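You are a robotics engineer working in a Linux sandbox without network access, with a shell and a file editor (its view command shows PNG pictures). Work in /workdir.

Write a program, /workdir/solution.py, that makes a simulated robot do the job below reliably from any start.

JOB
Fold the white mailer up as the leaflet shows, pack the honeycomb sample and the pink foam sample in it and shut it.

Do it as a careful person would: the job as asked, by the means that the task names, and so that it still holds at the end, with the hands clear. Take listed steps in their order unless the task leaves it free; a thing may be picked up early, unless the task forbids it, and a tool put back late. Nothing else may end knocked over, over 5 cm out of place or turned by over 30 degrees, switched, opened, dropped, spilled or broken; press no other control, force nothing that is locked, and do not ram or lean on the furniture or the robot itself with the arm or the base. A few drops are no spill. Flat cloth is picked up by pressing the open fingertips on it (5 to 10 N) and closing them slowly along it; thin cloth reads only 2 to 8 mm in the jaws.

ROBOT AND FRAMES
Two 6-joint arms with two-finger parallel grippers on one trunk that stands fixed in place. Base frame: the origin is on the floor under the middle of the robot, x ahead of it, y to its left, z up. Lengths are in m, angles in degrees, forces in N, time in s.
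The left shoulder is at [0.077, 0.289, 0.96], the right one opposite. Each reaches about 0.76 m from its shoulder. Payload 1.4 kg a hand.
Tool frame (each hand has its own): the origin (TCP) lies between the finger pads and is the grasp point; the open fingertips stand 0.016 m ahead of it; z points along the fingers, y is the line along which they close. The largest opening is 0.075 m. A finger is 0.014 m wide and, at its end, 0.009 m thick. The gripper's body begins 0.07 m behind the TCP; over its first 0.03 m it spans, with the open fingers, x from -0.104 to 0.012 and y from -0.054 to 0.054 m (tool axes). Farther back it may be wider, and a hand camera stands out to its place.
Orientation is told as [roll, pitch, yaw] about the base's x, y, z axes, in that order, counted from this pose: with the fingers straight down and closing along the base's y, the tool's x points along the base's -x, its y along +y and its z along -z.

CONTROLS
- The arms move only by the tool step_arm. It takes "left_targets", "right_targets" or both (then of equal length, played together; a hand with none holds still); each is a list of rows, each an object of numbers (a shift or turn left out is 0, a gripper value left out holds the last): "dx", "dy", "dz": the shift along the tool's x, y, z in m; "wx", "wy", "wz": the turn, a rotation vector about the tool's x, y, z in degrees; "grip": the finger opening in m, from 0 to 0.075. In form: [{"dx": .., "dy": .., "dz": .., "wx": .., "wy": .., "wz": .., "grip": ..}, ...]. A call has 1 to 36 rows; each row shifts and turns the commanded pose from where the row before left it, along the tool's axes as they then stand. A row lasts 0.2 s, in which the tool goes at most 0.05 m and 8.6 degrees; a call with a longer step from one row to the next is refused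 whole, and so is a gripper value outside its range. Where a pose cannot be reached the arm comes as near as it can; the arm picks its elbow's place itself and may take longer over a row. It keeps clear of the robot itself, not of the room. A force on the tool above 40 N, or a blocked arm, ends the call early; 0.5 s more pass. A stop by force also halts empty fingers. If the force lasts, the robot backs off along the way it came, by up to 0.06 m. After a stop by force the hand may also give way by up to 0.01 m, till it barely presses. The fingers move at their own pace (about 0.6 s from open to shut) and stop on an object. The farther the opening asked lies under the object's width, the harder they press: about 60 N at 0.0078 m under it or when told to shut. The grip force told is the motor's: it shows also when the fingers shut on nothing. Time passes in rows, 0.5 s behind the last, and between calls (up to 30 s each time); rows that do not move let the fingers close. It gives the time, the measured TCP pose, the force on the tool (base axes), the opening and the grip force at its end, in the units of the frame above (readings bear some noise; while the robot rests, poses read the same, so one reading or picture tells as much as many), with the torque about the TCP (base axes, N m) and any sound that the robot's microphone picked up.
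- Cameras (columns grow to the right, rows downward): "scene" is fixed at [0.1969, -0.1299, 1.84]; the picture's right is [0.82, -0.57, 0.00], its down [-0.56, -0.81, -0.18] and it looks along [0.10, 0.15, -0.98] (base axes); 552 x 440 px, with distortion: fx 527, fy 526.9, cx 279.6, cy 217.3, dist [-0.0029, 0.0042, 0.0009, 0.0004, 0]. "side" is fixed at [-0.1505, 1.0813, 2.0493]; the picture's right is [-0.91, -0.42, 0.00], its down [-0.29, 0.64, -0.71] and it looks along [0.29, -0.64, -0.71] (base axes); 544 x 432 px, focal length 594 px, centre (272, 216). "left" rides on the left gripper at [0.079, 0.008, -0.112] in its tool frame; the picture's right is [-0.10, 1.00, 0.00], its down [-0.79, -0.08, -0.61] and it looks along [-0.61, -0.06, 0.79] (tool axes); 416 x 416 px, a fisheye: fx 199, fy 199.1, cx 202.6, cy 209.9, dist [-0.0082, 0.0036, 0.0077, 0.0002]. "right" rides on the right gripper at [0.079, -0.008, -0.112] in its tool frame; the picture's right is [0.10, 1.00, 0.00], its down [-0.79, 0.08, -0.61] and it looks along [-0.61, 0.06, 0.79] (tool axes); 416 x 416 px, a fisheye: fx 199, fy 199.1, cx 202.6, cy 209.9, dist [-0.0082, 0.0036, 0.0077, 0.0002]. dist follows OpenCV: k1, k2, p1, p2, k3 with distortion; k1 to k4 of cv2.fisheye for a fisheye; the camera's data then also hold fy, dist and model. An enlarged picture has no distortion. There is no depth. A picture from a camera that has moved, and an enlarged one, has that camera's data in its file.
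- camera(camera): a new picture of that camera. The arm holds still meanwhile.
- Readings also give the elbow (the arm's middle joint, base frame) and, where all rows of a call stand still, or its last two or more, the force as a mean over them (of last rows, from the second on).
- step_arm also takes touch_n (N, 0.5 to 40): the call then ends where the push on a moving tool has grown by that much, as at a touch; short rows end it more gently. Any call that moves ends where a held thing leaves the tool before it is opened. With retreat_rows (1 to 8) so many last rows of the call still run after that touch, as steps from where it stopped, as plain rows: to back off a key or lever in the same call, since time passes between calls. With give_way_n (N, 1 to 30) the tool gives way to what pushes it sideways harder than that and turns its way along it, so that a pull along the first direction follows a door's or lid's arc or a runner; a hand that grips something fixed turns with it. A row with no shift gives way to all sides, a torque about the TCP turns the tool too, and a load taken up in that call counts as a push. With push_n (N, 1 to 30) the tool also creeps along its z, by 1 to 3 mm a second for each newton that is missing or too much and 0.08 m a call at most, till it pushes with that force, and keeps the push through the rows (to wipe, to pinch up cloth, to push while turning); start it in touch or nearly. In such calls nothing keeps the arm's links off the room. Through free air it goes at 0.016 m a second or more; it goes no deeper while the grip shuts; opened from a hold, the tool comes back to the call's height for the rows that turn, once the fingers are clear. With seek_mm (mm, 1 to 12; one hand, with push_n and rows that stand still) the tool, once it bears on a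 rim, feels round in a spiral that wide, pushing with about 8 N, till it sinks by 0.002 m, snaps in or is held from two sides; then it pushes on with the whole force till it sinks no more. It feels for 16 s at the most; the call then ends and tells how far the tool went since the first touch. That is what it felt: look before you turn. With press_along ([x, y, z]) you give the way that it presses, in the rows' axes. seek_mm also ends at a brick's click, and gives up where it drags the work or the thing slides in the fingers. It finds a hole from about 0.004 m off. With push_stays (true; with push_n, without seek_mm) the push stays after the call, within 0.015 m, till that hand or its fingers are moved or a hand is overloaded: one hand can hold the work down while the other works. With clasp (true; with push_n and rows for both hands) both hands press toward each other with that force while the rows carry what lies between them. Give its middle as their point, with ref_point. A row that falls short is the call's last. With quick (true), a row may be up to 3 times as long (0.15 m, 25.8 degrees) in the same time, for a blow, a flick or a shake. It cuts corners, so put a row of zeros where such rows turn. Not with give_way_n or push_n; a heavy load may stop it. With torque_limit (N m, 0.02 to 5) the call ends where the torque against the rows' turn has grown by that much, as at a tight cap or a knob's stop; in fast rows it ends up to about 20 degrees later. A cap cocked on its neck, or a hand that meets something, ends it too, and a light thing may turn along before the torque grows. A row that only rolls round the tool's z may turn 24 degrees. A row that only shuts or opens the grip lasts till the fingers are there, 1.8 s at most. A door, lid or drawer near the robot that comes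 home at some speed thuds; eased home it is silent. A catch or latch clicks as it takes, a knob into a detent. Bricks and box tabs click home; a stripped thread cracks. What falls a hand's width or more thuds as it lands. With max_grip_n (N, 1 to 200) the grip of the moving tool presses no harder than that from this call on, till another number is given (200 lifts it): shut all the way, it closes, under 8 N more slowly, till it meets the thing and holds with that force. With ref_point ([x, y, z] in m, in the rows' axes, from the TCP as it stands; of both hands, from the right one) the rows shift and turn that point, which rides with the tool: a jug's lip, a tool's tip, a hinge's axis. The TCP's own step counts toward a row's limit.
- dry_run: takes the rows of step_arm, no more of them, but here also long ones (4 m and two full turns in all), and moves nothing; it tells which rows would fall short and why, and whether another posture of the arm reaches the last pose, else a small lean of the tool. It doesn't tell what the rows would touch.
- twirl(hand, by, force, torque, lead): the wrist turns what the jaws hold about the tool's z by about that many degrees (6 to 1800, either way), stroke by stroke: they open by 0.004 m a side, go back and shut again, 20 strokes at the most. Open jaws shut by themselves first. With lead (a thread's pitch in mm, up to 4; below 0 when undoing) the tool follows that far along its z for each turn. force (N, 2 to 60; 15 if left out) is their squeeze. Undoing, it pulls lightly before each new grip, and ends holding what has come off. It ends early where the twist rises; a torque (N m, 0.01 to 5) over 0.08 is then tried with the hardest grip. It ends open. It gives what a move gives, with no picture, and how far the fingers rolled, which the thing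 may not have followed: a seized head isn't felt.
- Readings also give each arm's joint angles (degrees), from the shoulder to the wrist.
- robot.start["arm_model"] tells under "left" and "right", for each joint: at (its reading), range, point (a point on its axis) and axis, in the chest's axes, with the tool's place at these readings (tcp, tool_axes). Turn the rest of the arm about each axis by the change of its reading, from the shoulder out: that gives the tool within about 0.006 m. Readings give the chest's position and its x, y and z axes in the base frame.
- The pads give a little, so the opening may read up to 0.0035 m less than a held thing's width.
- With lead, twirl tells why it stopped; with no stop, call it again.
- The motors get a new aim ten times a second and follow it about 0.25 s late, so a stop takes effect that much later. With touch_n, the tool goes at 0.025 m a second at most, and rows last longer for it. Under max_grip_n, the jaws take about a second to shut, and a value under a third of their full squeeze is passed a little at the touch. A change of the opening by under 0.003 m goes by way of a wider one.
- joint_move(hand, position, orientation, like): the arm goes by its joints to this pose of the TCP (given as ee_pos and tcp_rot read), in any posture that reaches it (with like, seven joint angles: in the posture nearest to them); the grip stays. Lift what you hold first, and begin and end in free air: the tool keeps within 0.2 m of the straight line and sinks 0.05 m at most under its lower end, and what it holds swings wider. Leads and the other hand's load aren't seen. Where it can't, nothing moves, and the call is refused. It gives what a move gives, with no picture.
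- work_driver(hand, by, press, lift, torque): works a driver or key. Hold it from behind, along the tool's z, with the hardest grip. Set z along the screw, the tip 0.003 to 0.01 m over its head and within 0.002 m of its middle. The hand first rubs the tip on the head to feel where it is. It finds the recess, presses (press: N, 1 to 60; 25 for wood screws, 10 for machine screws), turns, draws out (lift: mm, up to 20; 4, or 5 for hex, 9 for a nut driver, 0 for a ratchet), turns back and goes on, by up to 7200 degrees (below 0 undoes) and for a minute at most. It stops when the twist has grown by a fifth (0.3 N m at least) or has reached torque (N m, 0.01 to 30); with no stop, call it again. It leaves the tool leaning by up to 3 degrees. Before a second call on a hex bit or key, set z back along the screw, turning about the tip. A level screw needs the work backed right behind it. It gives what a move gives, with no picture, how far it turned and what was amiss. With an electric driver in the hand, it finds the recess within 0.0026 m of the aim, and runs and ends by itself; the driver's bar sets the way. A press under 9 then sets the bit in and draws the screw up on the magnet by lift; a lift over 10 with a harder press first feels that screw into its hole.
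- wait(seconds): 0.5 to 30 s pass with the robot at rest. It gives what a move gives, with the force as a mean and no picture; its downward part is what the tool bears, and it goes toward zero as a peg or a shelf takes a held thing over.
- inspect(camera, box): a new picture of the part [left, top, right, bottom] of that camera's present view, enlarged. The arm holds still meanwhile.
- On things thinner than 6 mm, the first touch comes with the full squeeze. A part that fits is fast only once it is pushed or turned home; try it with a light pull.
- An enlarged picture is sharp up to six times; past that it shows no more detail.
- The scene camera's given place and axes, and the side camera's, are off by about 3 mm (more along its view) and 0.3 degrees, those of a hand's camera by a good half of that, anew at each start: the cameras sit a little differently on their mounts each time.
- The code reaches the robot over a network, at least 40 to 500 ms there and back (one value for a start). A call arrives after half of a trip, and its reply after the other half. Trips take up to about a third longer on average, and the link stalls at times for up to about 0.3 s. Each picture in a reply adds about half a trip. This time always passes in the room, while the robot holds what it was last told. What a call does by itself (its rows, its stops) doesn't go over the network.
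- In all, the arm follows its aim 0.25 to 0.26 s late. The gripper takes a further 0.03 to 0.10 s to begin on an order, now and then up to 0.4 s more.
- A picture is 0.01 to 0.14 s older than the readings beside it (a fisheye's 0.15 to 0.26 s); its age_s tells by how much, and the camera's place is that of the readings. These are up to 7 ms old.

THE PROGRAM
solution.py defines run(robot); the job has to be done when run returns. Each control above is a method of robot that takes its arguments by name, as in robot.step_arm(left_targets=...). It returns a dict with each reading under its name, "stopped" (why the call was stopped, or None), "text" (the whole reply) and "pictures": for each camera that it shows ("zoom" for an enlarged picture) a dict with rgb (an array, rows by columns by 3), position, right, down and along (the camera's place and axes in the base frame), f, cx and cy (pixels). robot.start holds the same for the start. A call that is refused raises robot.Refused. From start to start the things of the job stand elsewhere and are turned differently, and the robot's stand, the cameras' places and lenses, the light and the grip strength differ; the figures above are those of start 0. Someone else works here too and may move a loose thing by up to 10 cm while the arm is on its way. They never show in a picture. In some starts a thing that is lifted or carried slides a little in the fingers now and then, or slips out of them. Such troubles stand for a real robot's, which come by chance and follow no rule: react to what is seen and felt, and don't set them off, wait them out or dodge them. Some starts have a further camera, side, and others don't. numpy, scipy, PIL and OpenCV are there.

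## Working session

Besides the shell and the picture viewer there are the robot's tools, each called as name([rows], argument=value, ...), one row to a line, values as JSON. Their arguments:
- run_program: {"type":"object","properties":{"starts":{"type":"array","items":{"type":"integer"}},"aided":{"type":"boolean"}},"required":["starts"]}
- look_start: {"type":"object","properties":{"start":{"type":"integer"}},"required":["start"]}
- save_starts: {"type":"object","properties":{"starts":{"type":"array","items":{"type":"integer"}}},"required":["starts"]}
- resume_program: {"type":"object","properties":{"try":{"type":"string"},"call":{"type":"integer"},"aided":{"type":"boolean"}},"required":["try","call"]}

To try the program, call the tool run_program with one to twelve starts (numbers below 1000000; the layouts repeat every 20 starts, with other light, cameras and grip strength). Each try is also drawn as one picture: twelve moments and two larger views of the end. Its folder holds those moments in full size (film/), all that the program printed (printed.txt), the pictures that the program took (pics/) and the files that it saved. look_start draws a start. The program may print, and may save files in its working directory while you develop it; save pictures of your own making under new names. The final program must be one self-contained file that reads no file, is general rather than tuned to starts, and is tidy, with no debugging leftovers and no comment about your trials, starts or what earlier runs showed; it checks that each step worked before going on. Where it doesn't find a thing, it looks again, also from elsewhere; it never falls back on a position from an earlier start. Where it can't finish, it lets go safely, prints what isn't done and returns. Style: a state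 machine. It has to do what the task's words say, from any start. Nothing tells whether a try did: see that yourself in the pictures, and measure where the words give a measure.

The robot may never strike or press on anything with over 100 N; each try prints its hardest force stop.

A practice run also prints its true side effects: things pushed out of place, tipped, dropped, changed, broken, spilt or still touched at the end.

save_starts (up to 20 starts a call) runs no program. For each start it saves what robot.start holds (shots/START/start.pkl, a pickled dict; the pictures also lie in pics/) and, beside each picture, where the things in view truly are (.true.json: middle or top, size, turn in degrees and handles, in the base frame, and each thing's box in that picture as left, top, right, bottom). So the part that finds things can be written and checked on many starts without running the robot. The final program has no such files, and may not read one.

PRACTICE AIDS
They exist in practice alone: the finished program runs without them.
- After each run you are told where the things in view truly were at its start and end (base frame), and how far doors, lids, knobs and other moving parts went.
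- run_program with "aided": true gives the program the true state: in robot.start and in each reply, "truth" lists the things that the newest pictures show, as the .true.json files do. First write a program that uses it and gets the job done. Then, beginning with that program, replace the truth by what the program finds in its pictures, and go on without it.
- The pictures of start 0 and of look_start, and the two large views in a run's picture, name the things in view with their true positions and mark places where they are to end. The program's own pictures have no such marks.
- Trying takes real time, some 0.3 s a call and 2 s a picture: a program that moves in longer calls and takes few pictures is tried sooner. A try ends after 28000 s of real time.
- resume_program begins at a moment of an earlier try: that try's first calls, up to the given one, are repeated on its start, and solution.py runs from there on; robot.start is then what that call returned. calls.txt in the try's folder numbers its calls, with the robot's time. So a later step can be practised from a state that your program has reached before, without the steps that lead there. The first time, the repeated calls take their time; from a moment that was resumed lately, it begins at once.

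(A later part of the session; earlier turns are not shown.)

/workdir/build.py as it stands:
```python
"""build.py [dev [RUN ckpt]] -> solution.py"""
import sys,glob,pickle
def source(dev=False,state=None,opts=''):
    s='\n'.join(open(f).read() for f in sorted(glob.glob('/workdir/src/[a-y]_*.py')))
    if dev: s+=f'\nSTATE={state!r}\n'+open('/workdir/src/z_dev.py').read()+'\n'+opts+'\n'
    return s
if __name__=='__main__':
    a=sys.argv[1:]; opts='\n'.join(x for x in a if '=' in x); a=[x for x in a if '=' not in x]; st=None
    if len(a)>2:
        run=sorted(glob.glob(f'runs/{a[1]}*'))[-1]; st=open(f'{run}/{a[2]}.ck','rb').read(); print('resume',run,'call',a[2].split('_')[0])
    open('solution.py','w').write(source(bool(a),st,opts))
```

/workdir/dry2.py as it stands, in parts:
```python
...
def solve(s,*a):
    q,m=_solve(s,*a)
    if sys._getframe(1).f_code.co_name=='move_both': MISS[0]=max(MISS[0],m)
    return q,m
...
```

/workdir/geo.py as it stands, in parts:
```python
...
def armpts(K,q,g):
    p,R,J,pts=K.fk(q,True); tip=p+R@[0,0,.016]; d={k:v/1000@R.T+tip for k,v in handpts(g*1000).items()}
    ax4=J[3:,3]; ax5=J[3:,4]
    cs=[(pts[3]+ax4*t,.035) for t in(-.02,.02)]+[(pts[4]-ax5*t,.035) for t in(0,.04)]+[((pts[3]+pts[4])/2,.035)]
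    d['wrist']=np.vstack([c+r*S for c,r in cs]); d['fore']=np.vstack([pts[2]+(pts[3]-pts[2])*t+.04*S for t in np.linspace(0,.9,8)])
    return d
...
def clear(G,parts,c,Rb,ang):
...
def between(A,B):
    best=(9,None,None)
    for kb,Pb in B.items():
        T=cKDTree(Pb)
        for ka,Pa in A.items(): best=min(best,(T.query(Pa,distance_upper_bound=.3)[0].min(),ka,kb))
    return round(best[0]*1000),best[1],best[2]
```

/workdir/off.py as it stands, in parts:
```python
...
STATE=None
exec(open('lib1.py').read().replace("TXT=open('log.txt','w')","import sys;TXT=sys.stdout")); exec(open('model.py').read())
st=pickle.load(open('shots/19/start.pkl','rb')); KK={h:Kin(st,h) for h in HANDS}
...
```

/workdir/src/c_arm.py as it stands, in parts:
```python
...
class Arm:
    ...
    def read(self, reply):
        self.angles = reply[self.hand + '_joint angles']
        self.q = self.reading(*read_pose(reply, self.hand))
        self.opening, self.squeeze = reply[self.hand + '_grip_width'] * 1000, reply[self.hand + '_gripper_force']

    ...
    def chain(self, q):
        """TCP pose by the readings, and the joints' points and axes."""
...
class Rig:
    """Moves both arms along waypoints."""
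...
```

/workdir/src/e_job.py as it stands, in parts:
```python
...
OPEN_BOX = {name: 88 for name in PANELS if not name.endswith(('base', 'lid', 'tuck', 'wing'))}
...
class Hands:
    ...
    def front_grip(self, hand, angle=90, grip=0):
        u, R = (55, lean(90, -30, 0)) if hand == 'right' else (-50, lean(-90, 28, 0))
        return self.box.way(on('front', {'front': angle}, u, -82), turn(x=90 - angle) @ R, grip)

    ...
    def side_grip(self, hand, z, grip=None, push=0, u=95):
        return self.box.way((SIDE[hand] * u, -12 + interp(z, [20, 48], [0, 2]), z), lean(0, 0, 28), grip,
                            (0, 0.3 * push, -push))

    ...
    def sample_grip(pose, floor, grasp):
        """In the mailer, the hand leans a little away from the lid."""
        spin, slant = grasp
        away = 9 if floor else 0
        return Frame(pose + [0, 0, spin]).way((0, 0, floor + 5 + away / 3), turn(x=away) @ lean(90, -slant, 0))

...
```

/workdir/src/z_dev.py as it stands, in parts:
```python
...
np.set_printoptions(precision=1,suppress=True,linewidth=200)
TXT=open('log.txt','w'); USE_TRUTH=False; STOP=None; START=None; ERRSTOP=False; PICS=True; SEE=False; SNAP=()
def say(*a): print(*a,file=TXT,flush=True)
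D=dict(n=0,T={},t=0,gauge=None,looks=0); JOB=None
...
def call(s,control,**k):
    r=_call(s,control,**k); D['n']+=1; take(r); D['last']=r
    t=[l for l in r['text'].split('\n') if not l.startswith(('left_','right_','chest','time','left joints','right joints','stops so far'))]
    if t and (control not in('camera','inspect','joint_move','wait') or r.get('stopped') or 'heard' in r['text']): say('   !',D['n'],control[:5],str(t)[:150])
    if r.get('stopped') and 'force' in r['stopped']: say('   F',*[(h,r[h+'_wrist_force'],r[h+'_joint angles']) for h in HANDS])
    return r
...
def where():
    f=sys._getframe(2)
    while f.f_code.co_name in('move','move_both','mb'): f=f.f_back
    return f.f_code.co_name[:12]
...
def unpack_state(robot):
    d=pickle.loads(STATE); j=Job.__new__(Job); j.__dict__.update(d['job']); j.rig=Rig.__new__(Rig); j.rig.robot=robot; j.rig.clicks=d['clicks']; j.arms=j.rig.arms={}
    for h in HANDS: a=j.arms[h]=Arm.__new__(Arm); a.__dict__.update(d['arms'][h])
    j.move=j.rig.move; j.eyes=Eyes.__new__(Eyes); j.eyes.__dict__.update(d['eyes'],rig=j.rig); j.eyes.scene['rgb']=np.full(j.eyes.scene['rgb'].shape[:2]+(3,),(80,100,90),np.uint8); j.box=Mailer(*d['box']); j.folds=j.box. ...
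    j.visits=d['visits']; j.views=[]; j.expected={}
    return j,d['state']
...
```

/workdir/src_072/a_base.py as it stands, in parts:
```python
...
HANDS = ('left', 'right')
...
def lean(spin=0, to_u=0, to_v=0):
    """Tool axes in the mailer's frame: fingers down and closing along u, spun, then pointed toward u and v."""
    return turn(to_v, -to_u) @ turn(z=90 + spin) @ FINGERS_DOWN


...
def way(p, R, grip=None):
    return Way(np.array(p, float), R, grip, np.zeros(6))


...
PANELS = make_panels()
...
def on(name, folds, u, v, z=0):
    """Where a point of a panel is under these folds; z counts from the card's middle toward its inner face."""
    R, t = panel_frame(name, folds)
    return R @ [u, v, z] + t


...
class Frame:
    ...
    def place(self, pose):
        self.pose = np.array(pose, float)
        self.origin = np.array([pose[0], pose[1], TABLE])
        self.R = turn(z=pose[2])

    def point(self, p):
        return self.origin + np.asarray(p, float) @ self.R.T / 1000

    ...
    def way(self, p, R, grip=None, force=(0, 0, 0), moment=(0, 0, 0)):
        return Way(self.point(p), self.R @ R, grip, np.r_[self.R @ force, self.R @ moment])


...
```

```bash
cd /workdir && sed -n '/    def place_blank/,/    def pack(/p' src/e_job.py; sed -n '/    def fold_tuck/,/    def back_off/p' src/e_job.py; sed -n '40,200p' dry2.py
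```

```text
    def place_blank(self):
        if near(self.box.pose, self.place_for_walls, 9 if self.tries < 4 else 16, 3):
            return NEXT
        self.drag(self.place_for_walls)
        return AGAIN

    def lift_back(self):
        """Breaks the back crease, so that the lid stays up at a slant."""
        if self.folds['back'] > 33:
            return NEXT
        if not near(self.box.pose, self.place_for_walls, 25, 6):
            self.drag(self.place_for_walls)
        hold = self.box.way((30, 5, 6), lean(70, -30, 28), 0)
        self.press('right', hold, (-2, 3, -14))
        self.look()
        first = max(self.folds['back'], 0)
        for reach in (0, 3, 6, 8):      # the fingers lean outward, so that the elbow stays bent
            over = self.box.way(on('left_wing', {'back': first}, -112, 208) + 30 * UP, lean(0, 0, reach), 0)
            if self.arms['left'].solve(over.p, over.R)[0][2] > np.radians(50):
                break
        self.move('left', over.raised(25), **BRISK)
        self.move('left', over, step=8, rest=6)
        self.box.place(self.box.pose - self.eyes.misplacement('left', self.box))
        end = self.lift_by_edge(
            'left', 'left_wing', (-107, 197.6), np.array([-30, 51, 0]),
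            lambda a: {'back': a, 'lid': interp(a - first, [0, 16, 100], [0, 11, 10]),
                       'left_wing': interp(a - first, [0, 12], [0, 3])},
            lambda a: lean(0, 0, interp(a, [0, 30, 70], [reach, 5, 0])), (first, 90), (6, 6, 2.2))
        self.move('left', end.moved(self.box.R @ [0, 0.012, 0.015]), self.box.way((-150, 130, 170), lean()),
                  self.box.way((-190, 60, 170), lean()))
        self.unpress('right', hold)
        self.move('right', self.box.way((150, -20, 110), lean(45, -30, 10)), **BRISK)
        self.home(*HANDS)
        self.look(back=42, base=0)
        return AGAIN

    def tip_blank(self):
        """Presses a back ear down, so that the blank rocks on to its lid and the front wall stands in the air."""
        box, back = self.box, self.folds['back']
        if self.folds['base'] + self.folds['front'] > 30:
            return NEXT
        self.move('left', box.way((-150, 60, 110), lean()), **BRISK)
        self.move('left', *(box.way(on('left_back_ear', {'back': a}, -125, 92, 5), lean())
                            for a in (back + 20, back, back - 10, back - 20, 5)), step=10)
        self.move('left', box.way((-125, 92, 170), lean()), box.way((-200, 70, 170), lean(0, 15, 0)))
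        self.home('left')
        self.look(base=back, back=back)
        return AGAIN

    def fold_front(self):
        """Pinches the front wall, stands the base on the table again and folds the wall far over."""
        box, tilt, angle = self.box, self.folds['base'], self.folds['base'] + self.folds['front']
        if self.folds['front'] > 72:
            return NEXT
        if angle < 30:
            return 'tip_blank'
        slant = interp(box.pose[0], [0.29, 0.35], [20, 32])

        def at(tilt, angle, grip=0, push=0, moment=0):
            crease = on('base', {'base': tilt}, 40, -51.5)
            tip = on('front', {'base': tilt, 'front': angle - tilt}, 40, -85.5)
            return box.way(tip, turn(x=90 - max(angle, 65)) @ lean(-90, slant), grip, -push * UP,
                           np.cross(crease - tip, -push * UP) / 1000 - [moment, 0, 0])
        around, pinched, low = at(tilt, angle, 60), max(angle, 65), max(tilt - 6, 0)
        around = around.moved(box.R @ turn(x=90 - pinched) @ [0, -0.005, 0])
        self.move('left', box.way((-170, -40, 190), lean(-30, 20, 10)), around.backed(75), **BRISK)
        self.move('left', around, step=10)
        self.move('left', at(max(tilt - 2, 0), (angle + pinched) / 2, 20), at(low, pinched, push=2), step=4, rest=3)
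        if not 0.5 < self.arms['left'].opening < 6:
            raise Trouble('the front wall is not in the jaws')
        for share, step in ((0.25, 10), (0.5, 10), (0.75, 3), (1, 3)):
            self.move('left', at(low * (1 - share), pinched + (90 - pinched) * share, push=3, moment=0.25), step=step)
        self.move('left', *(at(0, a, push=interp(a, [125, 147], [4, 9]), moment=interp(a, [125, 147], [0.25, 0.45]))
                            for a in (*range(95, 146, 5), 147)))
        self.rig.wait(CREASE_TIME)
        self.move('left', *(at(0, a, push=2) for a in range(145, 84, -5)))
        hold = self.hold_flap()
        self.let_go('left', 30, 60)
        self.unpress('right', hold)
        self.home('right')
        self.look(base=0, front=85, back=32)
        return AGAIN

    def fold_back(self):
        """Pushes the lid from behind till the back wall is folded far over."""
        box, first = self.box, self.folds['back']
        if first > 70:
            return NEXT
        hold = self.hold_flap()
        self.look(base=0)

        def at(angle, gap=0):
            share = ramp(angle, first, 95)
            folds = {'back': angle, 'lid': 12 * share, 'tuck': 4 * share}
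            touch = on('tuck', folds, 20, interp(angle, [70, 105], [264.5, 245]), -HALF_CARD)
            aside = interp(angle, [30, 70, 100, 140], [3, 7, 7, 3]) + gap
            above = interp(angle, [70, 90, 110, 140], [-16, -6, 0, 1])
            R = lean(interp(angle, [50, 90], [45, 0]), 0, interp(angle, [50, 90], [20, 0]))
            return box.way(touch + (0, aside, above), R, 0, 1.6 * share * inward('tuck', folds))
        behind = at(first, 27)._replace(R=box.R @ lean(45, 0, 26))
        self.move('left', box.way((-170, 100, 230), lean(0, 10, 10)), box.way((-20, 170, 240), lean(0, 0, 15)),
                  behind.raised(50), **BRISK)
        self.move('left', behind, step=12)
        self.move('left', *(at(a) for a in np.r_[first:136:5, 138]))
        self.rig.wait(CREASE_TIME)
        self.move('left', *(at(a, (130 - a) / 3).pushing((0, 0, 0)) for a in range(130, 69, -10)))
        self.move('left', box.way((20, 135, 215), lean(0, 0, 20)), box.way((-190, 125, 190), lean(0, 10, 15)), **BRISK)
        self.unpress('right', hold)
        self.home(*HANDS)
        self.look(back=81)
        return AGAIN

    def fold_ears(self, hand):
        """Folds this side's ears in with a fingertip, while the other hand holds the front wall."""
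        box, s = self.box, SIDE[hand]
        walls = [wall for wall in ('back', 'front') if self.folds[f'{hand}_{wall}_ear'] < 58]
        if not walls:
            return NEXT
        self.hold_front(OTHER[hand], PLACE_FOR_SIDES)
        for wall in walls:
            ear, end, R = f'{hand}_{wall}_ear', 1 if wall == 'back' else -1, lean(-s * 60, -s * 30, 20)

            def at(angle, gap=0):
                folds = {ear: angle, 'front': 90,
                         'back': interp(angle, [0, 15, 60, 100, 140], [self.folds['back'], 92, 90, 84, 80])}
                way_in = inward(ear, folds)
                tip = (on(ear, folds, s * 129, end * 65.5) - way_in * (9 + gap)) * [1, 1, 0] + 14 * UP
                axes = R if wall == 'back' else lean(-s * 60, -s * 30, interp(angle, [60, 130], [20, 3]))
                return box.way(tip, axes, 0, way_in * [1, 1, 0] * interp(angle, [0, 12], [0, 1.8]) * (gap == 0))
            first = max(self.folds[ear], 0)
            self.move(hand, box.way((s * 190, end * 72, 50), R, 0), box.way((s * 160, end * 72, 16), R),
                      at(first, 10), **BRISK)
            self.move(hand, *(at(a) for a in np.r_[first:135:10, 140]), step=10)
            self.rig.wait(CREASE_TIME)
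            self.move(hand, *(at(a, (140 - a) / 10) for a in range(130, 69, -10)), box.way((s * 150, end * 25, 30), R))
        self.home(hand)
        self.let_go(OTHER[hand], 40, 70)
        self.look(**{f'{hand}_{wall}_ear': 82 for wall in walls}, front=85, back=self.folds['back'])
        return AGAIN

    def fold_side(self, hand):
        """Lifts a side flap, rolls it over the ears and latches it, while the other hand holds the mailer."""
        holder, (outer, top, inner) = OTHER[hand], (f'{hand}_{part}' for part in ('outer', 'top', 'inner'))
        if self.box.stands(hand) and (self.rig.clicks or self.tries > 5):
            return NEXT
        self.bring_to(PLACE_FOR_SIDES)
        self.hold_for_side(holder)
        release = (50, 110) if holder == 'right' else (40, 70)
        if self.box.stands(hand):
            self.move(hand, self.side_grip(hand, 40, 34).backed(70), **BRISK)
        else:
            self.rig.clicks = 0
            self.lift_side_flap(hand)
            self.roll_inner_wall(hand)
        self.move(hand, self.side_grip(hand, 40, 34, 2, 91), self.side_grip(hand, 24, 34, 2, 91), step=4)
        self.latch(hand, (8.1, 8.7, 7.5))
        if not self.rig.clicks:     # a front wall that leans out holds the tab up with its ear
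            self.move(hand, self.side_grip(hand, 24, 8.6), rest=5)
            self.let_go(holder, *release)
            self.pinch_front(holder, 89, 40)
            self.move(holder, self.front_grip(holder, 89).pressing(9))
            self.latch(hand, (8.4, 7.7, 9))
            release = 40, 70
        self.let_go(hand, 40, 70)
        self.let_go(holder, *release)
        self.folds.update({f'{hand}_front_ear': 88, f'{hand}_back_ear': 88})
        self.look(**{outer: 90, top: 82, inner: 98}, back=87)
        return AGAIN

    def packed_pose(self):
        return np.array([*self.box.point((0, 5, 0))[:2], self.box.pose[2]])

    def pack(self, name):
    def fold_tuck(self):
        """Twists the tuck over with the open jaws astride it."""
        box = self.box
        if self.folds['tuck'] > (46 if self.tries < 3 else 35):
            return NEXT
        self.hold_front('left', self.place_for_closing, 85, 32)
        first, back = max(self.folds['tuck'], 0), self.folds['back']

        def at(angle, grip=None, moment=0):
            R = turn(x=back - 90 + angle) @ lean(90, -interp(angle, [0, 60], [72, 86]), 0) @ turn(z=139)
            tip = on('tuck', {'back': back, 'tuck': angle}, 64, 209.9 + interp(angle, [0, 110], [29, 32]))
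            return box.way(tip + 2.5 * R[:, 0], R, grip, (0, 10 * moment, 0), (moment, 0, 0))
        self.move('right', at(first, 48).backed(80), at(first).backed(50), **BRISK)
        self.rig.settle('right', 3)
        self.move('right', at(first), step=15)
        self.move('right', at(first, 22), rest=3)
        self.move('right', *(at(a, moment=interp(a, [0, 15, 40, 110], [0, 0.22, 0.14, 0.2]))
                             for a in np.r_[first + 5:116:5]), swing=4)
        self.rig.wait(CREASE_TIME)
        self.move('right', *(at(a) for a in range(115, 66, -6)))
        self.let_go('right', 40, 60)
        self.let_go('left', 30, 70)
        self.look(tuck=60)
        return AGAIN

    def fold_wing(self, hand):
        """Sweeps a wing round with one finger and clamps it flat against the lid, so that it stays upright."""
        box, s, wing = self.box, SIDE[hand], f'{hand}_wing'
        if self.folds[wing] > (86 if self.tries < 4 else 80):
            return NEXT
        self.hold_front(OTHER[hand], self.place_for_closing, 90, 32)
        ride, upright = self.riding(OTHER[hand]), turn(x=self.folds['back'] - 90)

        def at(out, ahead, grip, force=(0, 0), spin=0):
            ride()
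            R = upright @ turn(z=-s * spin) @ lean(90, 55 if hand == 'left' else -78, 0)
            tip = on('lid', self.folds, s * (87.2 + out), 163, ahead) + R[:, 1] * np.sign(R[1, 1]) * (grip / 2 + 4.5)
            return box.way(tip, R, grip, upright @ [s * force[0], -force[1], 0])
        sweep = {0: (35, -10, 64, (0, 0.5), 4), 14: (35, 2, 64, (0, 2), 4), 30: (35, 13, 64, (0, 2.5), 4),
                 48: (32, 23, 64, (-0.5, 2.2), 4), 65: (24, 31, 64, (-1, 1.2), 3), 85: (12, 35, 64, (-1.5, 0.5), 2),
                 100: (0, 35, 64, (-2, 0)), 115: (-12, 32, 64, (-2, -0.7)), 125: (-18, 28, 42, (-2, -0.5)),
                 145: (-28, 24, 36, (-1.5, 0))}
        self.move(hand, at(75, 0, 64), at(75, -35, 64, spin=4), at(35, -35, 64, spin=4), **BRISK)
        self.rig.settle(hand)
        self.rig.follow(hand, lambda angle: at(*sweep[angle]), sweep, 6, 4)
        self.move(hand, at(-28, 13, 14, (-1, 0)), step=3)
        self.rig.wait(CREASE_TIME)
        self.move(hand, *(at(out, 28, 32) for out in (-26, -6, 14, 40)), step=4)
        self.move(hand, at(70, 28, 32), **BRISK)
        self.home(hand)
        self.let_go(OTHER[hand], 30, 70)
        self.look(**{wing: 93}, tuck=self.folds['tuck'])
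        return AGAIN

    def shut_lid(self):
        """Sets a finger behind the mailer as a stop, steers the tuck inside the front wall and presses the lid home."""
        box, first = self.box, self.folds['lid']
        level = first + self.folds['back'] - 91
        if level > 80.5 and self.folds['back'] > 85:    # once the side walls hide the lid's edges, it reads about 85
            return NEXT
        if first < 15:
            self.bring_to(self.place_for_closing)

        def stop(z, gap=0):
            return box.way((60, 61.5 + gap, z + 5), lean(0, -53, -6), 0)

        def steer(station, gap=0):
            lid, tuck, *moments = station
            folds = {'back': interp(lid, [0, 12], [85, 91]), 'lid': lid, 'tuck': tuck}
            touch, slant = on('tuck', folds, 52, 238.9, -HALF_CARD), interp(lid, [0, 25, 50], [12, 14, 28])
            nudged = [on('tuck', folds | {name: folds[name] + 1}, 52, 238.9, -HALF_CARD) for name in ('lid', 'tuck')]
            levers = (nudged - touch)[:, 1:] / np.radians(1000)
            tip = touch - gap * inward('tuck', folds) + turn(x=slant)[:, 1] * (19 + interp(lid, [0, 15], [4, 0]))
            return box.way(tip, lean(-90, 8, slant), 38, np.r_[0, np.linalg.solve(levers, moments)])

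        def press(lid, grip, push=0):
            slant = interp(lid, [72, 77, 88], [18, 8, 18])
            tip = on('lid', {'back': 91, 'lid': lid}, 52, 180, -HALF_CARD) - turn(x=slant)[:, 1] * grip / 2
            return box.way(tip, lean(-90, 8, slant), grip).pressing(push)
        behind = box.way((160, 85, 70), lean(0, -45, 5), 0)
        self.move('right', behind, stop(20, 14), stop(8, 14), **BRISK)
        self.rig.settle('right')
        self.move('right', stop(5), step=5)
        self.rig.settle('right')
        self.move('right', stop(0).pressing(3), stop(0).pressing(10), step=4)
        self.look()
        slack = 0.6 * max(box.local(self.arms['right'].tip()[0])[1] - 60, 0)
        box.place([*box.point((0, slack, 0))[:2], box.pose[2]])     # the mailer will slide up to the stop
        self.move('left', box.way((-170, 0, 215), lean(-60, 20, 15)), **BRISK)
        if first + self.folds['tuck'] < 158 and first < 68:     # the tuck is not behind the front wall yet
            stations = closing_stations(first, self.folds['tuck'])
            self.move('left', steer(stations[0], 35), steer(stations[0], 10), **BRISK)
            self.rig.settle('left')
            self.rig.follow('left', steer, stations, 9, 5)
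            self.move('left', press(73, 38, 3), step=4)
            level = 73
        else:
            level = min(level, 85)
            self.move('left', press(level - 3, 75).raised(50), press(level - 3, 75), **BRISK)
            self.rig.settle('left')
        for lid, push in ((77, 3), (82, 4), (88, 5), (91, 8), (92, 12)):
            if lid > level:
                self.move('left', press(lid, 75, push), step=4)
        self.move('left', press(92, 44, 12), press(92, 32, 12), rest=4)
        self.rig.wait(CREASE_TIME)
        self.move('left', press(92, 50, 12), rest=3)
        self.move('left', press(90, 50).raised(2), press(90, 50).raised(60), step=5)
        self.move('right', stop(0).pressing(3), stop(4, 5), stop(20, 14), behind)
        self.home(*HANDS)
        self.look(lid=90, tuck=90, back=90, front=88)
        return AGAIN

    def back_off(self, back):
                if d<(0 if k in('f','shank') else 7): key=f'{h[0]}.{k}/{pn}'; worst[key]=min(worst.get(key,(99,)),(round(d),n))
        if os.environ.get('RACK') and 'right' in row:
            for k,P in parts['right'].items():
                d=np.hypot(np.maximum(.35-P[:,0],0),np.maximum(P[:,1]+.28,0)); i_=d.argmin()
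                if d[i_]<float(os.environ['RACK'])/1e3: key=f'RACK.{k}'; worst[key]=min(worst.get(key,(99,)),(round(d[i_]*1e3),str((P[i_]*1e3).round().astype(int))))
        bt=min(bt,geo.between(parts['left'],parts['right'])+(n,))
    lim=any(np.abs(np.array(q)[:,3]).max()>82 or np.abs(np.array(q)[:,5]).max()>110 or np.abs(np.array(q)[:,4]-90).max()>82 or np.array(q)[:,2].min()<45 or np.array(q)[:,2].max()>170 for q in qs.values())
    f=sys._getframe(1)
    while f.f_code.co_name in('move','move_both'): f=f.f_back
    if worst or lim or bt[0]<35 or MISS[0]>1e-3: print(' ',f.f_code.co_name,f.f_lineno,f'/{len(plan)}',{h[0]:' '.join(f'{a:.0f}..{b:.0f}' for a,b in zip(np.min(q,0)[2:],np.max(q,0)[2:])) for h,q in qs.items()} if lim else '',' '.join(f'{k}={d}@{n}' for k,(d,n) in worst.items()),bt if bt[0]<35 else '',f'MISS {MISS[0]*1e3:.0f}' if MISS[0]>1e-3 else '')
    MISS[0]=0
Rig.resend=lambda s:None; Rig.send=send; Rig.settle=lambda *a:None
def grip(s,h,mm,n=200): s.arms[h].opening=mm or 54
Rig.grip=grip
Eyes.misplacement=lambda *a:np.zeros(3); Eyes.hand=Eyes.overhead=lambda *a:type('V',(),dict(read=lambda *a:np.zeros(1),project=lambda *a:0,clipped=0))(); Eyes.sight=lambda *a:1; Eyes.calibrate=lambda *a:True; Eyes.align_scene=lambda *a:None; Eyes.measure=lambda s,b,e:b.folds.update(e)
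mailer_probes=lambda *a:'box'; sample_probes=lambda v,n,f,g=0:(n,f)
def search(p,c,*a):
    if p=='box': return tr('white mailer'),1
    return SM[p[0]],1*(not p[1] or norm(SM[p[0]][:2]-c[:2])<.02)
def table_seen(s,P):
    ok=(P[...,1]>tr('white mailer')[1]-.55)&(P[...,0]>.2)
    for p in SM.values(): ok&=~(np.abs(Frame(p).local(P)[...,:2])<SAMPLE_HALF+5).all(-1)
    return ok
Hands.table_seen=table_seen
_carry=Hands.carry
def carry(s,n,p,g,f): print('   carry',n,p*[1e3,1e3,1],g*[1e3,1e3,1],s.choose_grasp(p,g,f)); _carry(s,n,p,g,f); SM[n]=g; return True
Hands.carry=carry
Hands.meet_edge=lambda s,h,spot,*a:(s.move(h,spot.raised(50),spot),spot.p)[1]
_latch=Hands.latch
def latch(s,h,q):
    _latch(s,h,q); s.rig.clicks=int(not os.environ.get("NOCLICK") or q[0]>8.2)
Hands.latch=latch
if os.environ.get('PC'): PLACE_FOR_CLOSING=eval(os.environ['PC'])
if os.environ.get('PP'): PLACE_FOR_PACKING=eval(os.environ['PP'])
job=Job(R_()); state='survey'; last=None; XW=os.environ.get('XW'); job.eyes.rounds=[1]
def rec(s,st): raise
Job.recover=rec
while state and not(len(sys.argv)>2 and state.startswith(sys.argv[2])):
    if os.environ.get('SKIP') and state in('lift_back','calibrate fine'): state='pack honeycomb'; job.box.place(PLACE_FOR_PACKING); job.folds.update({k:90 for k in PANELS if '_' in k and 'wing' not in k},front=85,back=87); job.home(*HANDS)
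    if state!=last and len(sys.argv)<3: print(state)
    if XW and state.startswith('calibrate'): job.place_for_walls[0]=float(XW)
    if state=='fold_side left' and state!=last: job.folds['back']=66
    if state!=last and os.environ.get('BENT') and state.startswith('fold_side'): h=state.split()[1]; job.folds.update({h+'_outer':52,h+'_top':36,h+'_inner':71})
    if state!=last and os.environ.get('LID') and state=='shut_lid': job.folds.update(lid=float(os.environ['LID']),tuck=59 if float(os.environ['LID'])<68 else 110)
    last=state; state=job.step(state)
```

```bash
cd /workdir && W=170 ./lg 067_start17 "pack honeycomb" "fold_tuck" | grep -vE "follow|track|ERR|home|let_go|pinch" | head -70
cat > /tmp/g.py <<'E'
import build,pickle,sys,glob,geo
exec(build.source(True,open('runs/076_start218/361_fold_side_right.ck','rb').read()).replace("open('log.txt','w')","sys.stdout"))
class R_: Refused=KeyError
j,st_=unpack_state(R_); JOB=j
j.box.place([.38,.10,-85]); j.folds.update(OPEN_BOX)
class K:
    def __init__(s,a): s.a=a
    def fk(s,q,full):
        p,R,pts,axs=s.a.chain(q); return p,R,np.vstack([np.cross(axs,p-pts).T,axs.T]),pts
L,R=j.arms['left'],j.arms['right']
for a in (L,R): a.errors[:]=0
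G={'PANELS':{k:(0,0,0,p.outline) for k,p in PANELS.items()},'frame':panel_frame}
for name,w in (('front',j.front_grip('left')),('front-75/45',j.box.way(on('front',{'front':90},-72,-82),lean(-90,45,0))),('side',j.side_grip('left',30))):
  ql,m=L.solve(w.p,w.R); A=geo.armpts(K(L),ql,.003); print(name,round(m*1e3),np.degrees(ql),{k:round(d) for k,d in geo.clear(G,A,j.box.origin,j.box.R,j.folds).items() if d<8})
  for sl in (20,30,40):
    out=[]
    for u in (-10,10,30,50):
        w=j.sample_grip(np.r_[j.box.point((u,5,0))[:2],-85],15,(0,sl)); q,m=R.solve(w.p,w.R); B=geo.armpts(K(R),q,0)
        out.append((u,round(m*1e3),geo.between(A,B),{k:round(d) for k,d in geo.clear(G,B,j.box.origin,j.box.R,j.folds).items() if d<8}))
    print('  ',sl,*out,sep='\n      ')
E
python /tmp/g.py
```

```text
===== 410 pack honeycomb t=1149
414 hold_front l[-51 -49 33] e[0 3 1] r1 f1 g2.2/60 ba=88 fr=89 | [-0.8 2.2] -0.2
417 hold_front l[-50 -50 32] e[0 2 0] r0 f9 g2.2/60 ba=88 fr=89 | [-0.4 2.7] 0.1
   search [0.381, 0.1, -84.822] 0.51 pink [ 137. -219.  115.] 0.748 0
422 LOOK [382.3  99.7 -84.9] fr=88 ba=88 li=2
   search [0.382, 0.1, -84.532] 0.69 pink [ 136.5 -218.7  114.7] 0.748 0
429 LOOK [382.2 100.  -85. ] fr=88 ba=88 li=2
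430 find_sample r[259 -136 211] e[0 -2 1] r0 f0 g74.7/0 ba=88 fr=89 | [-0.6 0.3] 0.1
   search [0.392, -0.204, 37.222] 0.52 hone [  -0.6    1.6 -179.1] 0.749 0
   search [0.39, -0.207, 35.0] 0.46 hone [   1.6    4.4 -176.9] 0.749 0
433 carry r[304 -17 114] e[0 0 -1] r0 f0 g74.7/0 ba=88 fr=89 | [-0.6 0.4] 0.1
434 carry r[303 -17 50] e[-1 -1 0] r0 f0 g74.7/0 ba=88 fr=89 | [-0.6 0.4] 0.1
   search [0.39, -0.206, 37.222] 0.57 hone [   2.     3.6 -179.1] 0.749 0
436 carry r[304 -19 31] e[-1 0 0] r0 f0 g74.7/0 ba=88 fr=89 | [-0.6 0.4] 0.1
437 carry r[304 -19 5] e[-1 0 0] r0 f0 g74.7/0 ba=88 fr=89 | [-0.6 0.4] 0.1
439 carry r[304 -18 42] e[-1 1 2] r0 f0 g53.2/13 ba=88 fr=89 | [-0.6 0.4] 0.1
442 carry r[189 -39 100] e[-1 1 0] r0 f0 g53.2/13 ba=88 fr=89 | [-0.6 0.4] 0.1
443 carry r[-1 -9 96] e[0 0 0] r0 f0 g53.2/13 ba=88 fr=89 | [-0.6 0.4] 0.1
444 carry r[-6 5 27] e[-6 0 16] r1 f0 g53.2/13 ba=88 fr=89 | [-4.7 3.7] 0.1
448 carry r[2 -8 94] e[2 1 -3] r0 f0 g62.9/0 ba=82 fr=85 ba=2 | [1.7 -18.9] 0.2
===== 448 check_packed honeycomb t=1240
449 check_packed r[2 -8 94] e[2 1 -2] r0 f0 g63.1/0 ba=82 fr=85 ba=9 | [45.6 -6.7] 5.1
   search [0.393, 0.064, -82.343] 0.67 hone [0.8 0.3 0.5] 0.752 0
451 slide r[36 10 114] e[0 2 2] r0 f0 g0.0/41 ba=82 fr=85 | [51.2 -2.2] 3.6
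452 press r[39 7 25] e[3 -1 -4] r1 f0 g0.0/42 ba=82 fr=85 | [51.2 -2.2] 3.6
453 press r[39 6 23] e[3 -2 0] r1 f5 g0.0/42 ba=82 fr=85 | [51.2 -2.2] 3.6
454 slide r[-10 7 24] e[-10 2 1] r2 f6 g0.0/42 ba=82 fr=85 | [3.9 -0.7] 4.5
455 slide r[-11 9 118] e[-1 2 3] r0 f0 g0.0/42 ba=82 fr=85 | [3.7 -0.6] 4.5
===== 455 check_packed honeycomb t=1255
458 check_packed r[1 -10 94] e[1 -1 -2] r0 f0 g62.6/0 ba=82 fr=85 | [3.6 -0.6] 4.5
   search [0.39, 0.11, -81.01] 0.61 hone [1.  2.3 0.1] 0.752 0
460 check_packed r[170 -38 109] e[0 1 -1] r0 f0 g62.6/0 ba=82 fr=85 | [3.6 -0.6] 4.5
   search [0.382, 0.096, -81.632] 0.57 hone [ 9.1 16.7  0.8] 0.752 0
465 LOOK [382.2  95.5 -80.7] fr=83 ba=83
===== 465 pack foam t=1270
469 hold_front r[53 -41 35] e[-2 10 3] r2 f1 g2.3/60 ba=82 fr=86 ba=2 | [-3.2 12.9] 0.5
472 hold_front r[55 -48 32] e[1 3 0] r1 f9 g2.3/60 ba=82 fr=89 | [-1.5 4.3] 0.8
   search [0.384, 0.1, -84.111] 0.48 hone [16.3 15.3 -6.8] 0.752 0
477 LOOK [383.9 101.9 -84.4] fr=88 ba=82
   search [0.385, 0.102, -84.535] 0.67 hone [16.1 13.8 -6.3] 0.752 0
484 LOOK [385.6 101.8 -84.6] fr=88 ba=82
485 find_sample r[259 -139 210] e[0 1 0] r0 f0 g74.9/0 ba=82 fr=89 | [-0.7 0.2] 0.1
   search [0.518, -0.122, 28.889] 0.56 pink [0.  2.7 1.2] 0.748 0
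   search [0.517, -0.122, 30.0] 0.65 pink [1.2 2.7 0.1] 0.748 0
488 carry r[234 111 114] e[-1 1 -1] r0 f0 g74.9/0 ba=82 fr=89 | [-0.7 0.2] -0.0
489 carry r[234 109 47] e[-1 -1 -3] r1 f0 g74.9/0 ba=82 fr=89 | [-0.7 0.2] -0.0
   search [0.549, -0.152, 29.333] 0.06 pink [ 29.  -24.5   0.8] 0.748 0
491 carry r[233 112 119] e[-2 2 3] r1 f0 g74.9/0 ba=82 fr=89 | [-0.7 0.2] -0.0
===== 491 pack foam t=1331
494 find_sample r[259 -140 210] e[-1 0 0] r0 f0 g74.9/0 ba=82 fr=89 | [-0.7 0.2] 0.1
   search [0.577, -0.179, 30.0] 0.51 pink [0.3 2.6 0.1] 0.748 0
   search [0.577, -0.18, 29.444] 0.68 pink [0.9 3.1 0.7] 0.748 0
497 carry r[300 165 114] e[1 1 -2] r0 f0 g74.9/0 ba=82 fr=89 | [-0.7 0.3] 0.1
498 carry r[299 163 46] e[1 -1 -4] r0 f0 g74.9/0 ba=82 fr=89 | [-0.7 0.2] 0.0
   search [0.574, -0.181, 30.111] 0.56 pink [3.5 4.5 0. ] 0.748 0
500 carry r[299 160 27] e[0 -1 -3] r1 f0 g74.9/0 ba=82 fr=89 | [-0.7 0.2] 0.0
503 carry r[300 160 3] e[0 -1 -2] r1 f0 g74.9/0 ba=82 fr=89 | [-0.7 0.1] 0.0
507 carry r[301 163 42] e[1 2 2] r0 f0 g53.3/13 ba=82 fr=89 | [-0.7 0.2] 0.0
510 carry r[190 -40 101] e[0 0 0] r0 f0 g53.3/14 ba=82 fr=89 | [-0.7 0.2] -0.0
511 carry r[0 -8 96] e[0 1 0] r0 f0 g53.3/13 ba=82 fr=89 | [-0.7 0.2] 0.1
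512 carry r[0 4 30] e[0 -1 1] r1 f0 g53.3/14 ba=82 fr=89 | [-0.8 0.2] 0.0
514 carry r[0 -7 97] e[0 2 1] r0 f0 g63.2/0 ba=82 fr=89 | [-0.8 0.2] 0.0
===== 514 check_packed foam t=1387
515 check_packed r[-1 -7 98] e[0 2 2] r0 f0 g63.2/0 ba=82 fr=89 | [-0.8 0.2] 0.0
   search [0.391, 0.105, -84.612] 0.54 pink [  1.6   2.8 180.7] 0.769 0
517 check_packed r[171 -38 110] e[1 1 0] r0 f0 g63.2/0 ba=82 fr=89 | [-0.9 0.2] -0.0
   search [0.385, 0.102, -84.79] 0.71 pink [  8.1   5.9 180.9] 0.769 0
522 LOOK [385.6 101.7 -84.6] fr=88 ba=82
===== 522 fold_tuck t=1399
front 0 [ 22.5  16.3 135.1  14.1  65.2 -59.4] {('f', 'front'): 0, ('shank', 'front'): 0}
  
      20
      (-10, 0, (1, 'body', 'body'), {('wrist', 'tuck'): 5})
      (10, 0, (1, 'body', 'body'), {('wrist', 'tuck'): 5})
      (30, 0, (1, 'body', 'body'), {('wrist', 'tuck'): 5})
      (50, 0, (3, 'body', 'body'), {('wrist', 'tuck'): 3})
  
      30
      (-10, 0, (1, 'body', 'body'), {('wrist', 'tuck'): 7})
      (10, 0, (1, 'body', 'body'), {('wrist', 'tuck'): 6})
      (30, 0, (3, 'body', 'body'), {('wrist', 'tuck'): 4})
      (50, 0, (15, 'body', 'body'), {('wrist', 'tuck'): 2})
  
      40
      (-10, 0, (2, 'body', 'body'), {('wrist', 'tuck'): 4})
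      (10, 0, (3, 'body', 'body'), {('wrist', 'tuck'): 4})
      (30, 0, (16, 'body', 'body'), {('wrist', 'tuck'): 4})
      (50, 0, (36, 'body', 'body'), {('shank', 'right_outer'): 5, ('shank', 'right_top'): 0, ('shank', 'right_inner'): 0, ('wrist', 'tuck'): 6})
front-75/45 0 [  7.9  16.9 142.2   7.8  46.2 -72.1] {('f', 'front'): 0, ('f', 'left_inner'): 7, ('shank', 'front'): 0, ('shank', 'left_front_ear'): -1, ('shank', 'left_outer'): 0, ('shank', 'left_top'): -1, ('shank', 'left_inner'): -1}
  
      20
      (-10, 0, (3, 'body', 'body'), {('wrist', 'tuck'): 5})
      (10, 0, (20, 'body', 'body'), {('wrist', 'tuck'): 5})
      (30, 0, (38, 'body', 'body'), {('wrist', 'tuck'): 5})
      (50, 0, (57, 'body', 'body'), {('wrist', 'tuck'): 3})
  
      30
      (-10, 0, (18, 'body', 'body'), {('wrist', 'tuck'): 7})
      (10, 0, (36, 'body', 'body'), {('wrist', 'tuck'): 6})
      (30, 0, (55, 'body', 'body'), {('wrist', 'tuck'): 4})
      (50, 0, (75, 'body', 'body'), {('wrist', 'tuck'): 2})
  
      40
      (-10, 0, (36, 'body', 'body'), {('wrist', 'tuck'): 4})
      (10, 0, (56, 'body', 'body'), {('wrist', 'tuck'): 4})
      (30, 0, (76, 'body', 'body'), {('wrist', 'tuck'): 4})
      (50, 0, (96, 'body', 'body'), {('shank', 'right_outer'): 5, ('shank', 'right_top'): 0, ('shank', 'right_inner'): 0, ('wrist', 'tuck'): 6})
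side 0 [ 23.5  14.5 140.1  -0.4 103.1  25.6] {('f', 'left_front_ear'): -1, ('f', 'left_back_ear'): 6, ('f', 'left_outer'): -1, ('f', 'left_inner'): -1, ('shank', 'left_front_ear'): -1, ('shank', 'left_outer'): 0, ('shank', 'left_top'): -1, ('shank', 'left_inner'): -1}
  
      20
      (-10, 0, (2, 'body', 'body'), {('wrist', 'tuck'): 5})
      (10, 0, (1, 'body', 'body'), {('wrist', 'tuck'): 5})
      (30, 0, (17, 'body', 'body'), {('wrist', 'tuck'): 5})
      (50, 0, (37, 'body', 'body'), {('wrist', 'tuck'): 3})
  
      30
      (-10, 0, (3, 'body', 'body'), {('wrist', 'tuck'): 7})
      (10, 0, (17, 'body', 'body'), {('wrist', 'tuck'): 6})
      (30, 0, (37, 'body', 'body'), {('wrist', 'tuck'): 4})
      (50, 0, (57, 'body', 'body'), {('wrist', 'tuck'): 2})
  
      40
      (-10, 0, (19, 'body', 'body'), {('wrist', 'tuck'): 4})
      (10, 0, (39, 'body', 'body'), {('wrist', 'tuck'): 4})
      (30, 0, (59, 'body', 'body'), {('wrist', 'tuck'): 4})
      (50, 0, (80, 'body', 'body'), {('shank', 'right_outer'): 5, ('shank', 'right_top'): 0, ('shank', 'right_inner'): 0, ('wrist', 'tuck'): 6})
```

```bash
cd /workdir && head -75 runs/076_start212/log.txt | cut -c1-200 | grep -vE "^[0-9]+ calibrate|fit" | tail -32; ls runs/076_start212/film; ls runs/076_start212/pics | grep png | sed -n 18,40p | tr '\n' ' '; sed -n 68,75p runs/076_start212/calls.txt
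```

```text
60 carry r[206 262 4] e[1 0 -1] r0 f0 g53.3/11 W2  | [-0. 0.] 0.0
62 carry r[206 263 40] e[1 1 0] r0 f0 g63.4/0 W3  | [-0. 0.] 0.0
===== 62 make_room foam t=109
65 find_sample r[372 66 209] e[-2 0 -1] r0 f0 g75.0/0 W2  | [-0.1 0. ] 0.0
   search [0.526, -0.101, 2.222] 0.6 pink [   0.2    0.8 -182.6] 0.748 0
   search [0.527, -0.101, 1.667] 0.74 pink [  -1.4    0.8 -182.1] 0.748 0
===== 67 place_blank t=114
70 drag l[-134 16 12] e[1 0 -3] r0 f0 g0.1/42 W2 r[138 13 12] e[3 -3 -3] r1 f0 g0.0/40 W1  | [-0. 0.1] 0.0
71 drag l[-133 14 2] e[2 -2 -2] r1 f9 g0.1/41 W10 r[140 13 4] e[5 -4 0] r1 f9 g0.0/40 W10  | [-0. 0.1] 0.0
   ! 72 step_ ['stopped in row 15 (left hand): the force on the tool passed its limit at 40 N (the readings are from after the stop); the commanded pose is now the 
   F ('left', [-2.1, -0.1, 0.1], [-2.8, 33.9, 0.0, 115.9, 31.8, 91.8, -1.0]) ('right', [-0.1, -0.1, 3.1], [46.9, 47.6, 0.0, 88.9, 22.2, 89.7, 0.6])
72 drag l[-102 -68 1] e[-13 16 -3] r2 f10 g0.1/0 W2 r[127 76 5] e[7 -10 1] r2 f10 g0.0/40 W3  | [10.1 -4.5] 25.6
TROUBLE stopped in row 15 (left hand): the force on the tool passed its limit at 40 N (the readings are from after the stop); the commanded pose is now the measured one
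75 back_off l[-103 -64 75] e[-1 2 1] r0 f0 g0.1/0 W2  | [10. -4.4] 25.7
76 back_off l[-231 -67 218] e[-2 0 0] r1 f0 g0.1/0 W5  | [10. -4.4] 25.7
77 home l[-229 -10 129] e[0 0 -1] r0 f0 g0.1/0 W6  | [10. -4.4] 25.7
78 back_off r[153 69 73] e[1 2 0] r0 f0 g0.0/39 W5  | [10. -4.4] 25.7
79 back_off r[229 66 217] e[-1 -1 -3] r1 f0 g0.0/40 W4  | [10. -4.4] 25.7
80 home r[233 -9 127] e[3 1 -3] r1 f0 g0.0/39 W2  | [10. -4.4] 25.7
81 recover l[-229 -9 129] e[0 1 -1] r0 f0 g0.1/0 W6 r[233 -9 125] e[3 1 -5] r1 f0 g0.0/39 W2  | [10. -4.4] 25.7
   search [0.365, 0.194, -106.465] 0.14 pink [ 161.  -294.2  -74. ] 0.748 0
   track 0.024 -0.15
   search [0.36, 0.189, -89.073] 0.63 pink [ 165.4 -289.   -91.3] 0.748 0
   track 0.15 0.8
  ERR [-0.  -0.3  0. ] 
86 LOOK [360.6 188.6 -89.3] 
===== 86 place_blank t=149
89 drag l[-134 16 12] e[1 -2 -3] r0 f0 g0.1/0 W1 r[135 17 11] e[0 -1 -4] r1 f0 g0.0/40 W2  | [-0.3 0. ] -0.0
90 drag l[-134 17 1] e[1 -1 -3] r0 f9 g0.1/0 W8 r[136 15 4] e[1 -3 0] r1 f9 g0.0/39 W10  | [-0.3 0. ] -0.0
91 drag l[-124 -21 1] e[2 -4 -3] r2 f10 g0.1/0 W9 r[142 30 4] e[2 2 0] r2 f10 g0.0/39 W12  | [6.6 -5.2] 6.7
92 drag l[-123 -19 51] e[1 2 0] r0 f0 g0.1/0 W2 r[140 30 54] e[-3 0 0] r0 f0 g0.0/39 W2  | [6.8 -5.2] 6.7
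93 home l[-233 -9 130] e[-3 1 0] r0 f0 g0.1/0 W2 r[231 -9 128] e[1 1 -2] r0 f0 g0.0/39 W4  | [-0.8 5.6] -1.5
00_0s.png
01_39s.png
02_77s.png
03_110s.png
04_152s.png
05_247s.png
06_345s.png
07_549s.png
08_644s.png
09_754s.png
10_933s.png
11_1023s.png
046_scene.png 050_right.png 052_scene.png 056_right.png 083_right.png 084_scene.png 104_left.png 105_right.png 106_zoom.png 107_scene.png 118_left.png 119_right.png 120_zoom.png 128_left.png 130_left.png 133_left.png 135_left.png 137_left.png 140_left.png 142_left.png 144_left.png 148_right.png 150_right.png 68 116.9 s joint_move
69 117.8 s joint_move
70 121.5 s step_arm
71 123.6 s step_arm
72 127.4 s step_arm
73 128.2 s joint_move
74 129.1 s joint_move
75 131.7 s step_arm
```

```bash
cd /workdir && ls runs/076_start212/*.ck runs/076_start212/pics/000*png; cat >> src/z_dev.py <<'E'
SPLIT=()
_mb2=Rig.move_both
def mb2(s,paths,**k):
    n=max(map(len,paths.values()))
    if sys._getframe(1).f_code.co_name in SPLIT and n>8:
        _mb2(s,{h:p[:n-7] for h,p in paths.items()},**k|dict(rest=0))
        for i in range(n-7,n):
            try: _mb2(s,{h:p[i:i+1] for h,p in paths.items()},**k|dict(rest=0))
            finally: say('     ',*[(D['last'][h+'_wrist_force'],D['last'][h+'_moment'],D['last'][h+'_ee_pos']) for h in HANDS])
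        for c in ('scene','left','side'):
            try: s.call('camera',camera=c)
            except Trouble: pass
    else: _mb2(s,paths,**k)
Rig.move_both=mb2
E
sed -i "s/while f.f_code.co_name in('move','move_both','mb')/while f.f_code.co_name in('move','move_both','mb','mb2')/" src/z_dev.py
python build.py dev 076_start212 67_place_blank "SPLIT=('drag',)" "STOP='calibrate'" ERRSTOP=True
```

```text
runs/076_start212/0_survey.ck
runs/076_start212/10_calibrate_rough.ck
runs/076_start212/137_lift_back.ck
runs/076_start212/165_lift_back.ck
runs/076_start212/177_tip_blank.ck
runs/076_start212/202_fold_front.ck
runs/076_start212/225_fold_back.ck
runs/076_start212/258_fold_ears_left.ck
runs/076_start212/287_fold_ears_right.ck
runs/076_start212/32_make_room_honeycomb.ck
runs/076_start212/356_fold_side_left.ck
runs/076_start212/37_make_room_foam.ck
runs/076_start212/408_fold_side_right.ck
runs/076_start212/452_check_packed_honeycomb.ck
runs/076_start212/462_end.ck
runs/076_start212/62_make_room_foam.ck
runs/076_start212/67_place_blank.ck
runs/076_start212/86_place_blank.ck
runs/076_start212/97_place_blank.ck
runs/076_start212/pics/000_left.png
runs/076_start212/pics/000_right.png
runs/076_start212/pics/000_scene.png
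runs/076_start212/pics/000_side.png
resume runs/076_start212 call 67
```

resume_program(try="076_start212", call=67, aided=true)

```text
start 212: the program ran to its end; ended at 161 s after 36 calls; force stops 0; side effects: none; picture: runs/079_start212/film.png
truly, at the start (base frame, m): white mailer middle [0.37, 0.199, 0.741], turned -115.0 degrees; honeycomb sample middle [0.368, -0.232, 0.749], turned -121.0 degrees; white mailer inside top [0.374, 0.198, 0.743], turned -115.0 degrees; pink foam sample middle [0.492, -0.073, 0.748], turned -169.0 degrees; white mailer front wall middle [0.297, 0.233, 0.741], turned to 0.0 degrees (shut 90.0, open 0.0); white mailer left front ear middle [0.346, 0.339, 0.741], turned to -0.0 degrees (shut 90.0, open 0.0); white mailer right front ear middle [0.249, 0.126, 0.741], turned to -0.0 degrees (shut 90.0, open 0.0); white mailer back wall middle [0.444, 0.166, 0.741], turned to -0.0 degrees (shut 90.0, open 0.0); white mailer left outer wall middle [0.423, 0.316, 0.741], turned to -0.0 degrees (shut 90.0, open 0.0); white mailer right outer wall middle [0.317, 0.083, 0.741], turned to -0.0 degrees (shut 90.0, open 0.0); white mailer left wall top middle [0.437, 0.346, 0.741], turned to -0.0 degrees (shut 90.0, open 0.0); white mailer right wall top middle [0.303, 0.053, 0.741], turned to -0.0 degrees (shut 90.0, open 0.0); white mailer left back ear middle [0.491, 0.273, 0.741], turned to 0.0 degrees (shut 90.0, open 0.0); white mailer right back ear middle [0.393, 0.06, 0.741], turned to 0.0 degrees (shut 90.0, open 0.0); white mailer left inner wall middle [0.45, 0.375, 0.741], turned to -0.0 degrees (shut 90.0, open 0.0); white mailer right inner wall middle [0.29, 0.024, 0.741], turned to -0.0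 degrees (shut 90.0, open 0.0)
truly, at the end (base frame, m): white mailer middle [0.352, 0.185, 0.742], turned -81.0 degrees; honeycomb sample middle [0.368, -0.232, 0.749], turned -121.0 degrees; white mailer inside top [0.356, 0.185, 0.743], turned -81.0 degrees; pink foam sample middle [0.53, -0.096, 0.748], turned 180.0 degrees; white mailer right inner wall middle [0.383, -0.006, 0.742], turned to -0.0 degrees (shut 90.0, open 0.0); white mailer left inner wall middle [0.322, 0.375, 0.742], turned to -0.0 degrees (shut 90.0, open 0.0); white mailer right wall top middle [0.378, 0.026, 0.742], turned to 0.8 degrees (shut 90.0, open 0.0); white mailer left wall top middle [0.327, 0.344, 0.742], turned to 0.4 degrees (shut 90.0, open 0.0); white mailer right outer wall middle [0.373, 0.058, 0.742], turned to -0.0 degrees (shut 90.0, open 0.0); white mailer left outer wall middle [0.332, 0.311, 0.742], turned to -0.0 degrees (shut 90.0, open 0.0); white mailer right front ear middle [0.292, 0.056, 0.742], turned to 0.1 degrees (shut 90.0, open 0.0); white mailer left front ear middle [0.255, 0.288, 0.742], turned to 0.1 degrees (shut 90.0, open 0.0); white mailer right back ear middle [0.449, 0.081, 0.742], turned to 0.1 degrees (shut 90.0, open 0.0); white mailer left back ear middle [0.412, 0.313, 0.742], turned to 0.1 degrees (shut 90.0, open 0.0); white mailer left lid wing middle [0.494, 0.317, 0.742], turned to 0.0 degrees (shut 90.0, open 0.0); white mailer right lid wing middle [0.528, 0.103, 0.742], turned to 0.1 degrees (shut 90.0, open 0.0)
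truly, parts that move: white mailer front wall turns from 90 (shut) to 0 (open) degrees: 0 at the start, 0 to 0.1 on the way, 0.1 at the end; white mailer left front ear turns from 90 (shut) to 0 (open) degrees: -0 at the start, -0 to 0.1 on the way, 0.1 at the end; white mailer right front ear turns from 90 (shut) to 0 (open) degrees: -0 at the start, -0 to 0.1 on the way, 0.1 at the end; white mailer back wall turns from 90 (shut) to 0 (open) degrees: -0 at the start, -0 to -0 on the way, 0 at the end; white mailer left outer wall turns from 90 (shut) to 0 (open) degrees: -0 at the start, -0 to -0 on the way, -0 at the end; white mailer right outer wall turns from 90 (shut) to 0 (open) degrees: -0 at the start, -0 to -0 on the way, -0 at the end; white mailer left wall top turns from 90 (shut) to 0 (open) degrees: -0 at the start, -0 to 0.4 on the way, 0.4 at the end; white mailer right wall top turns from 90 (shut) to 0 (open) degrees: -0 at the start, -0 to 0.8 on the way, 0.8 at the end
END calibrate fine {'place_blank': 3}
```

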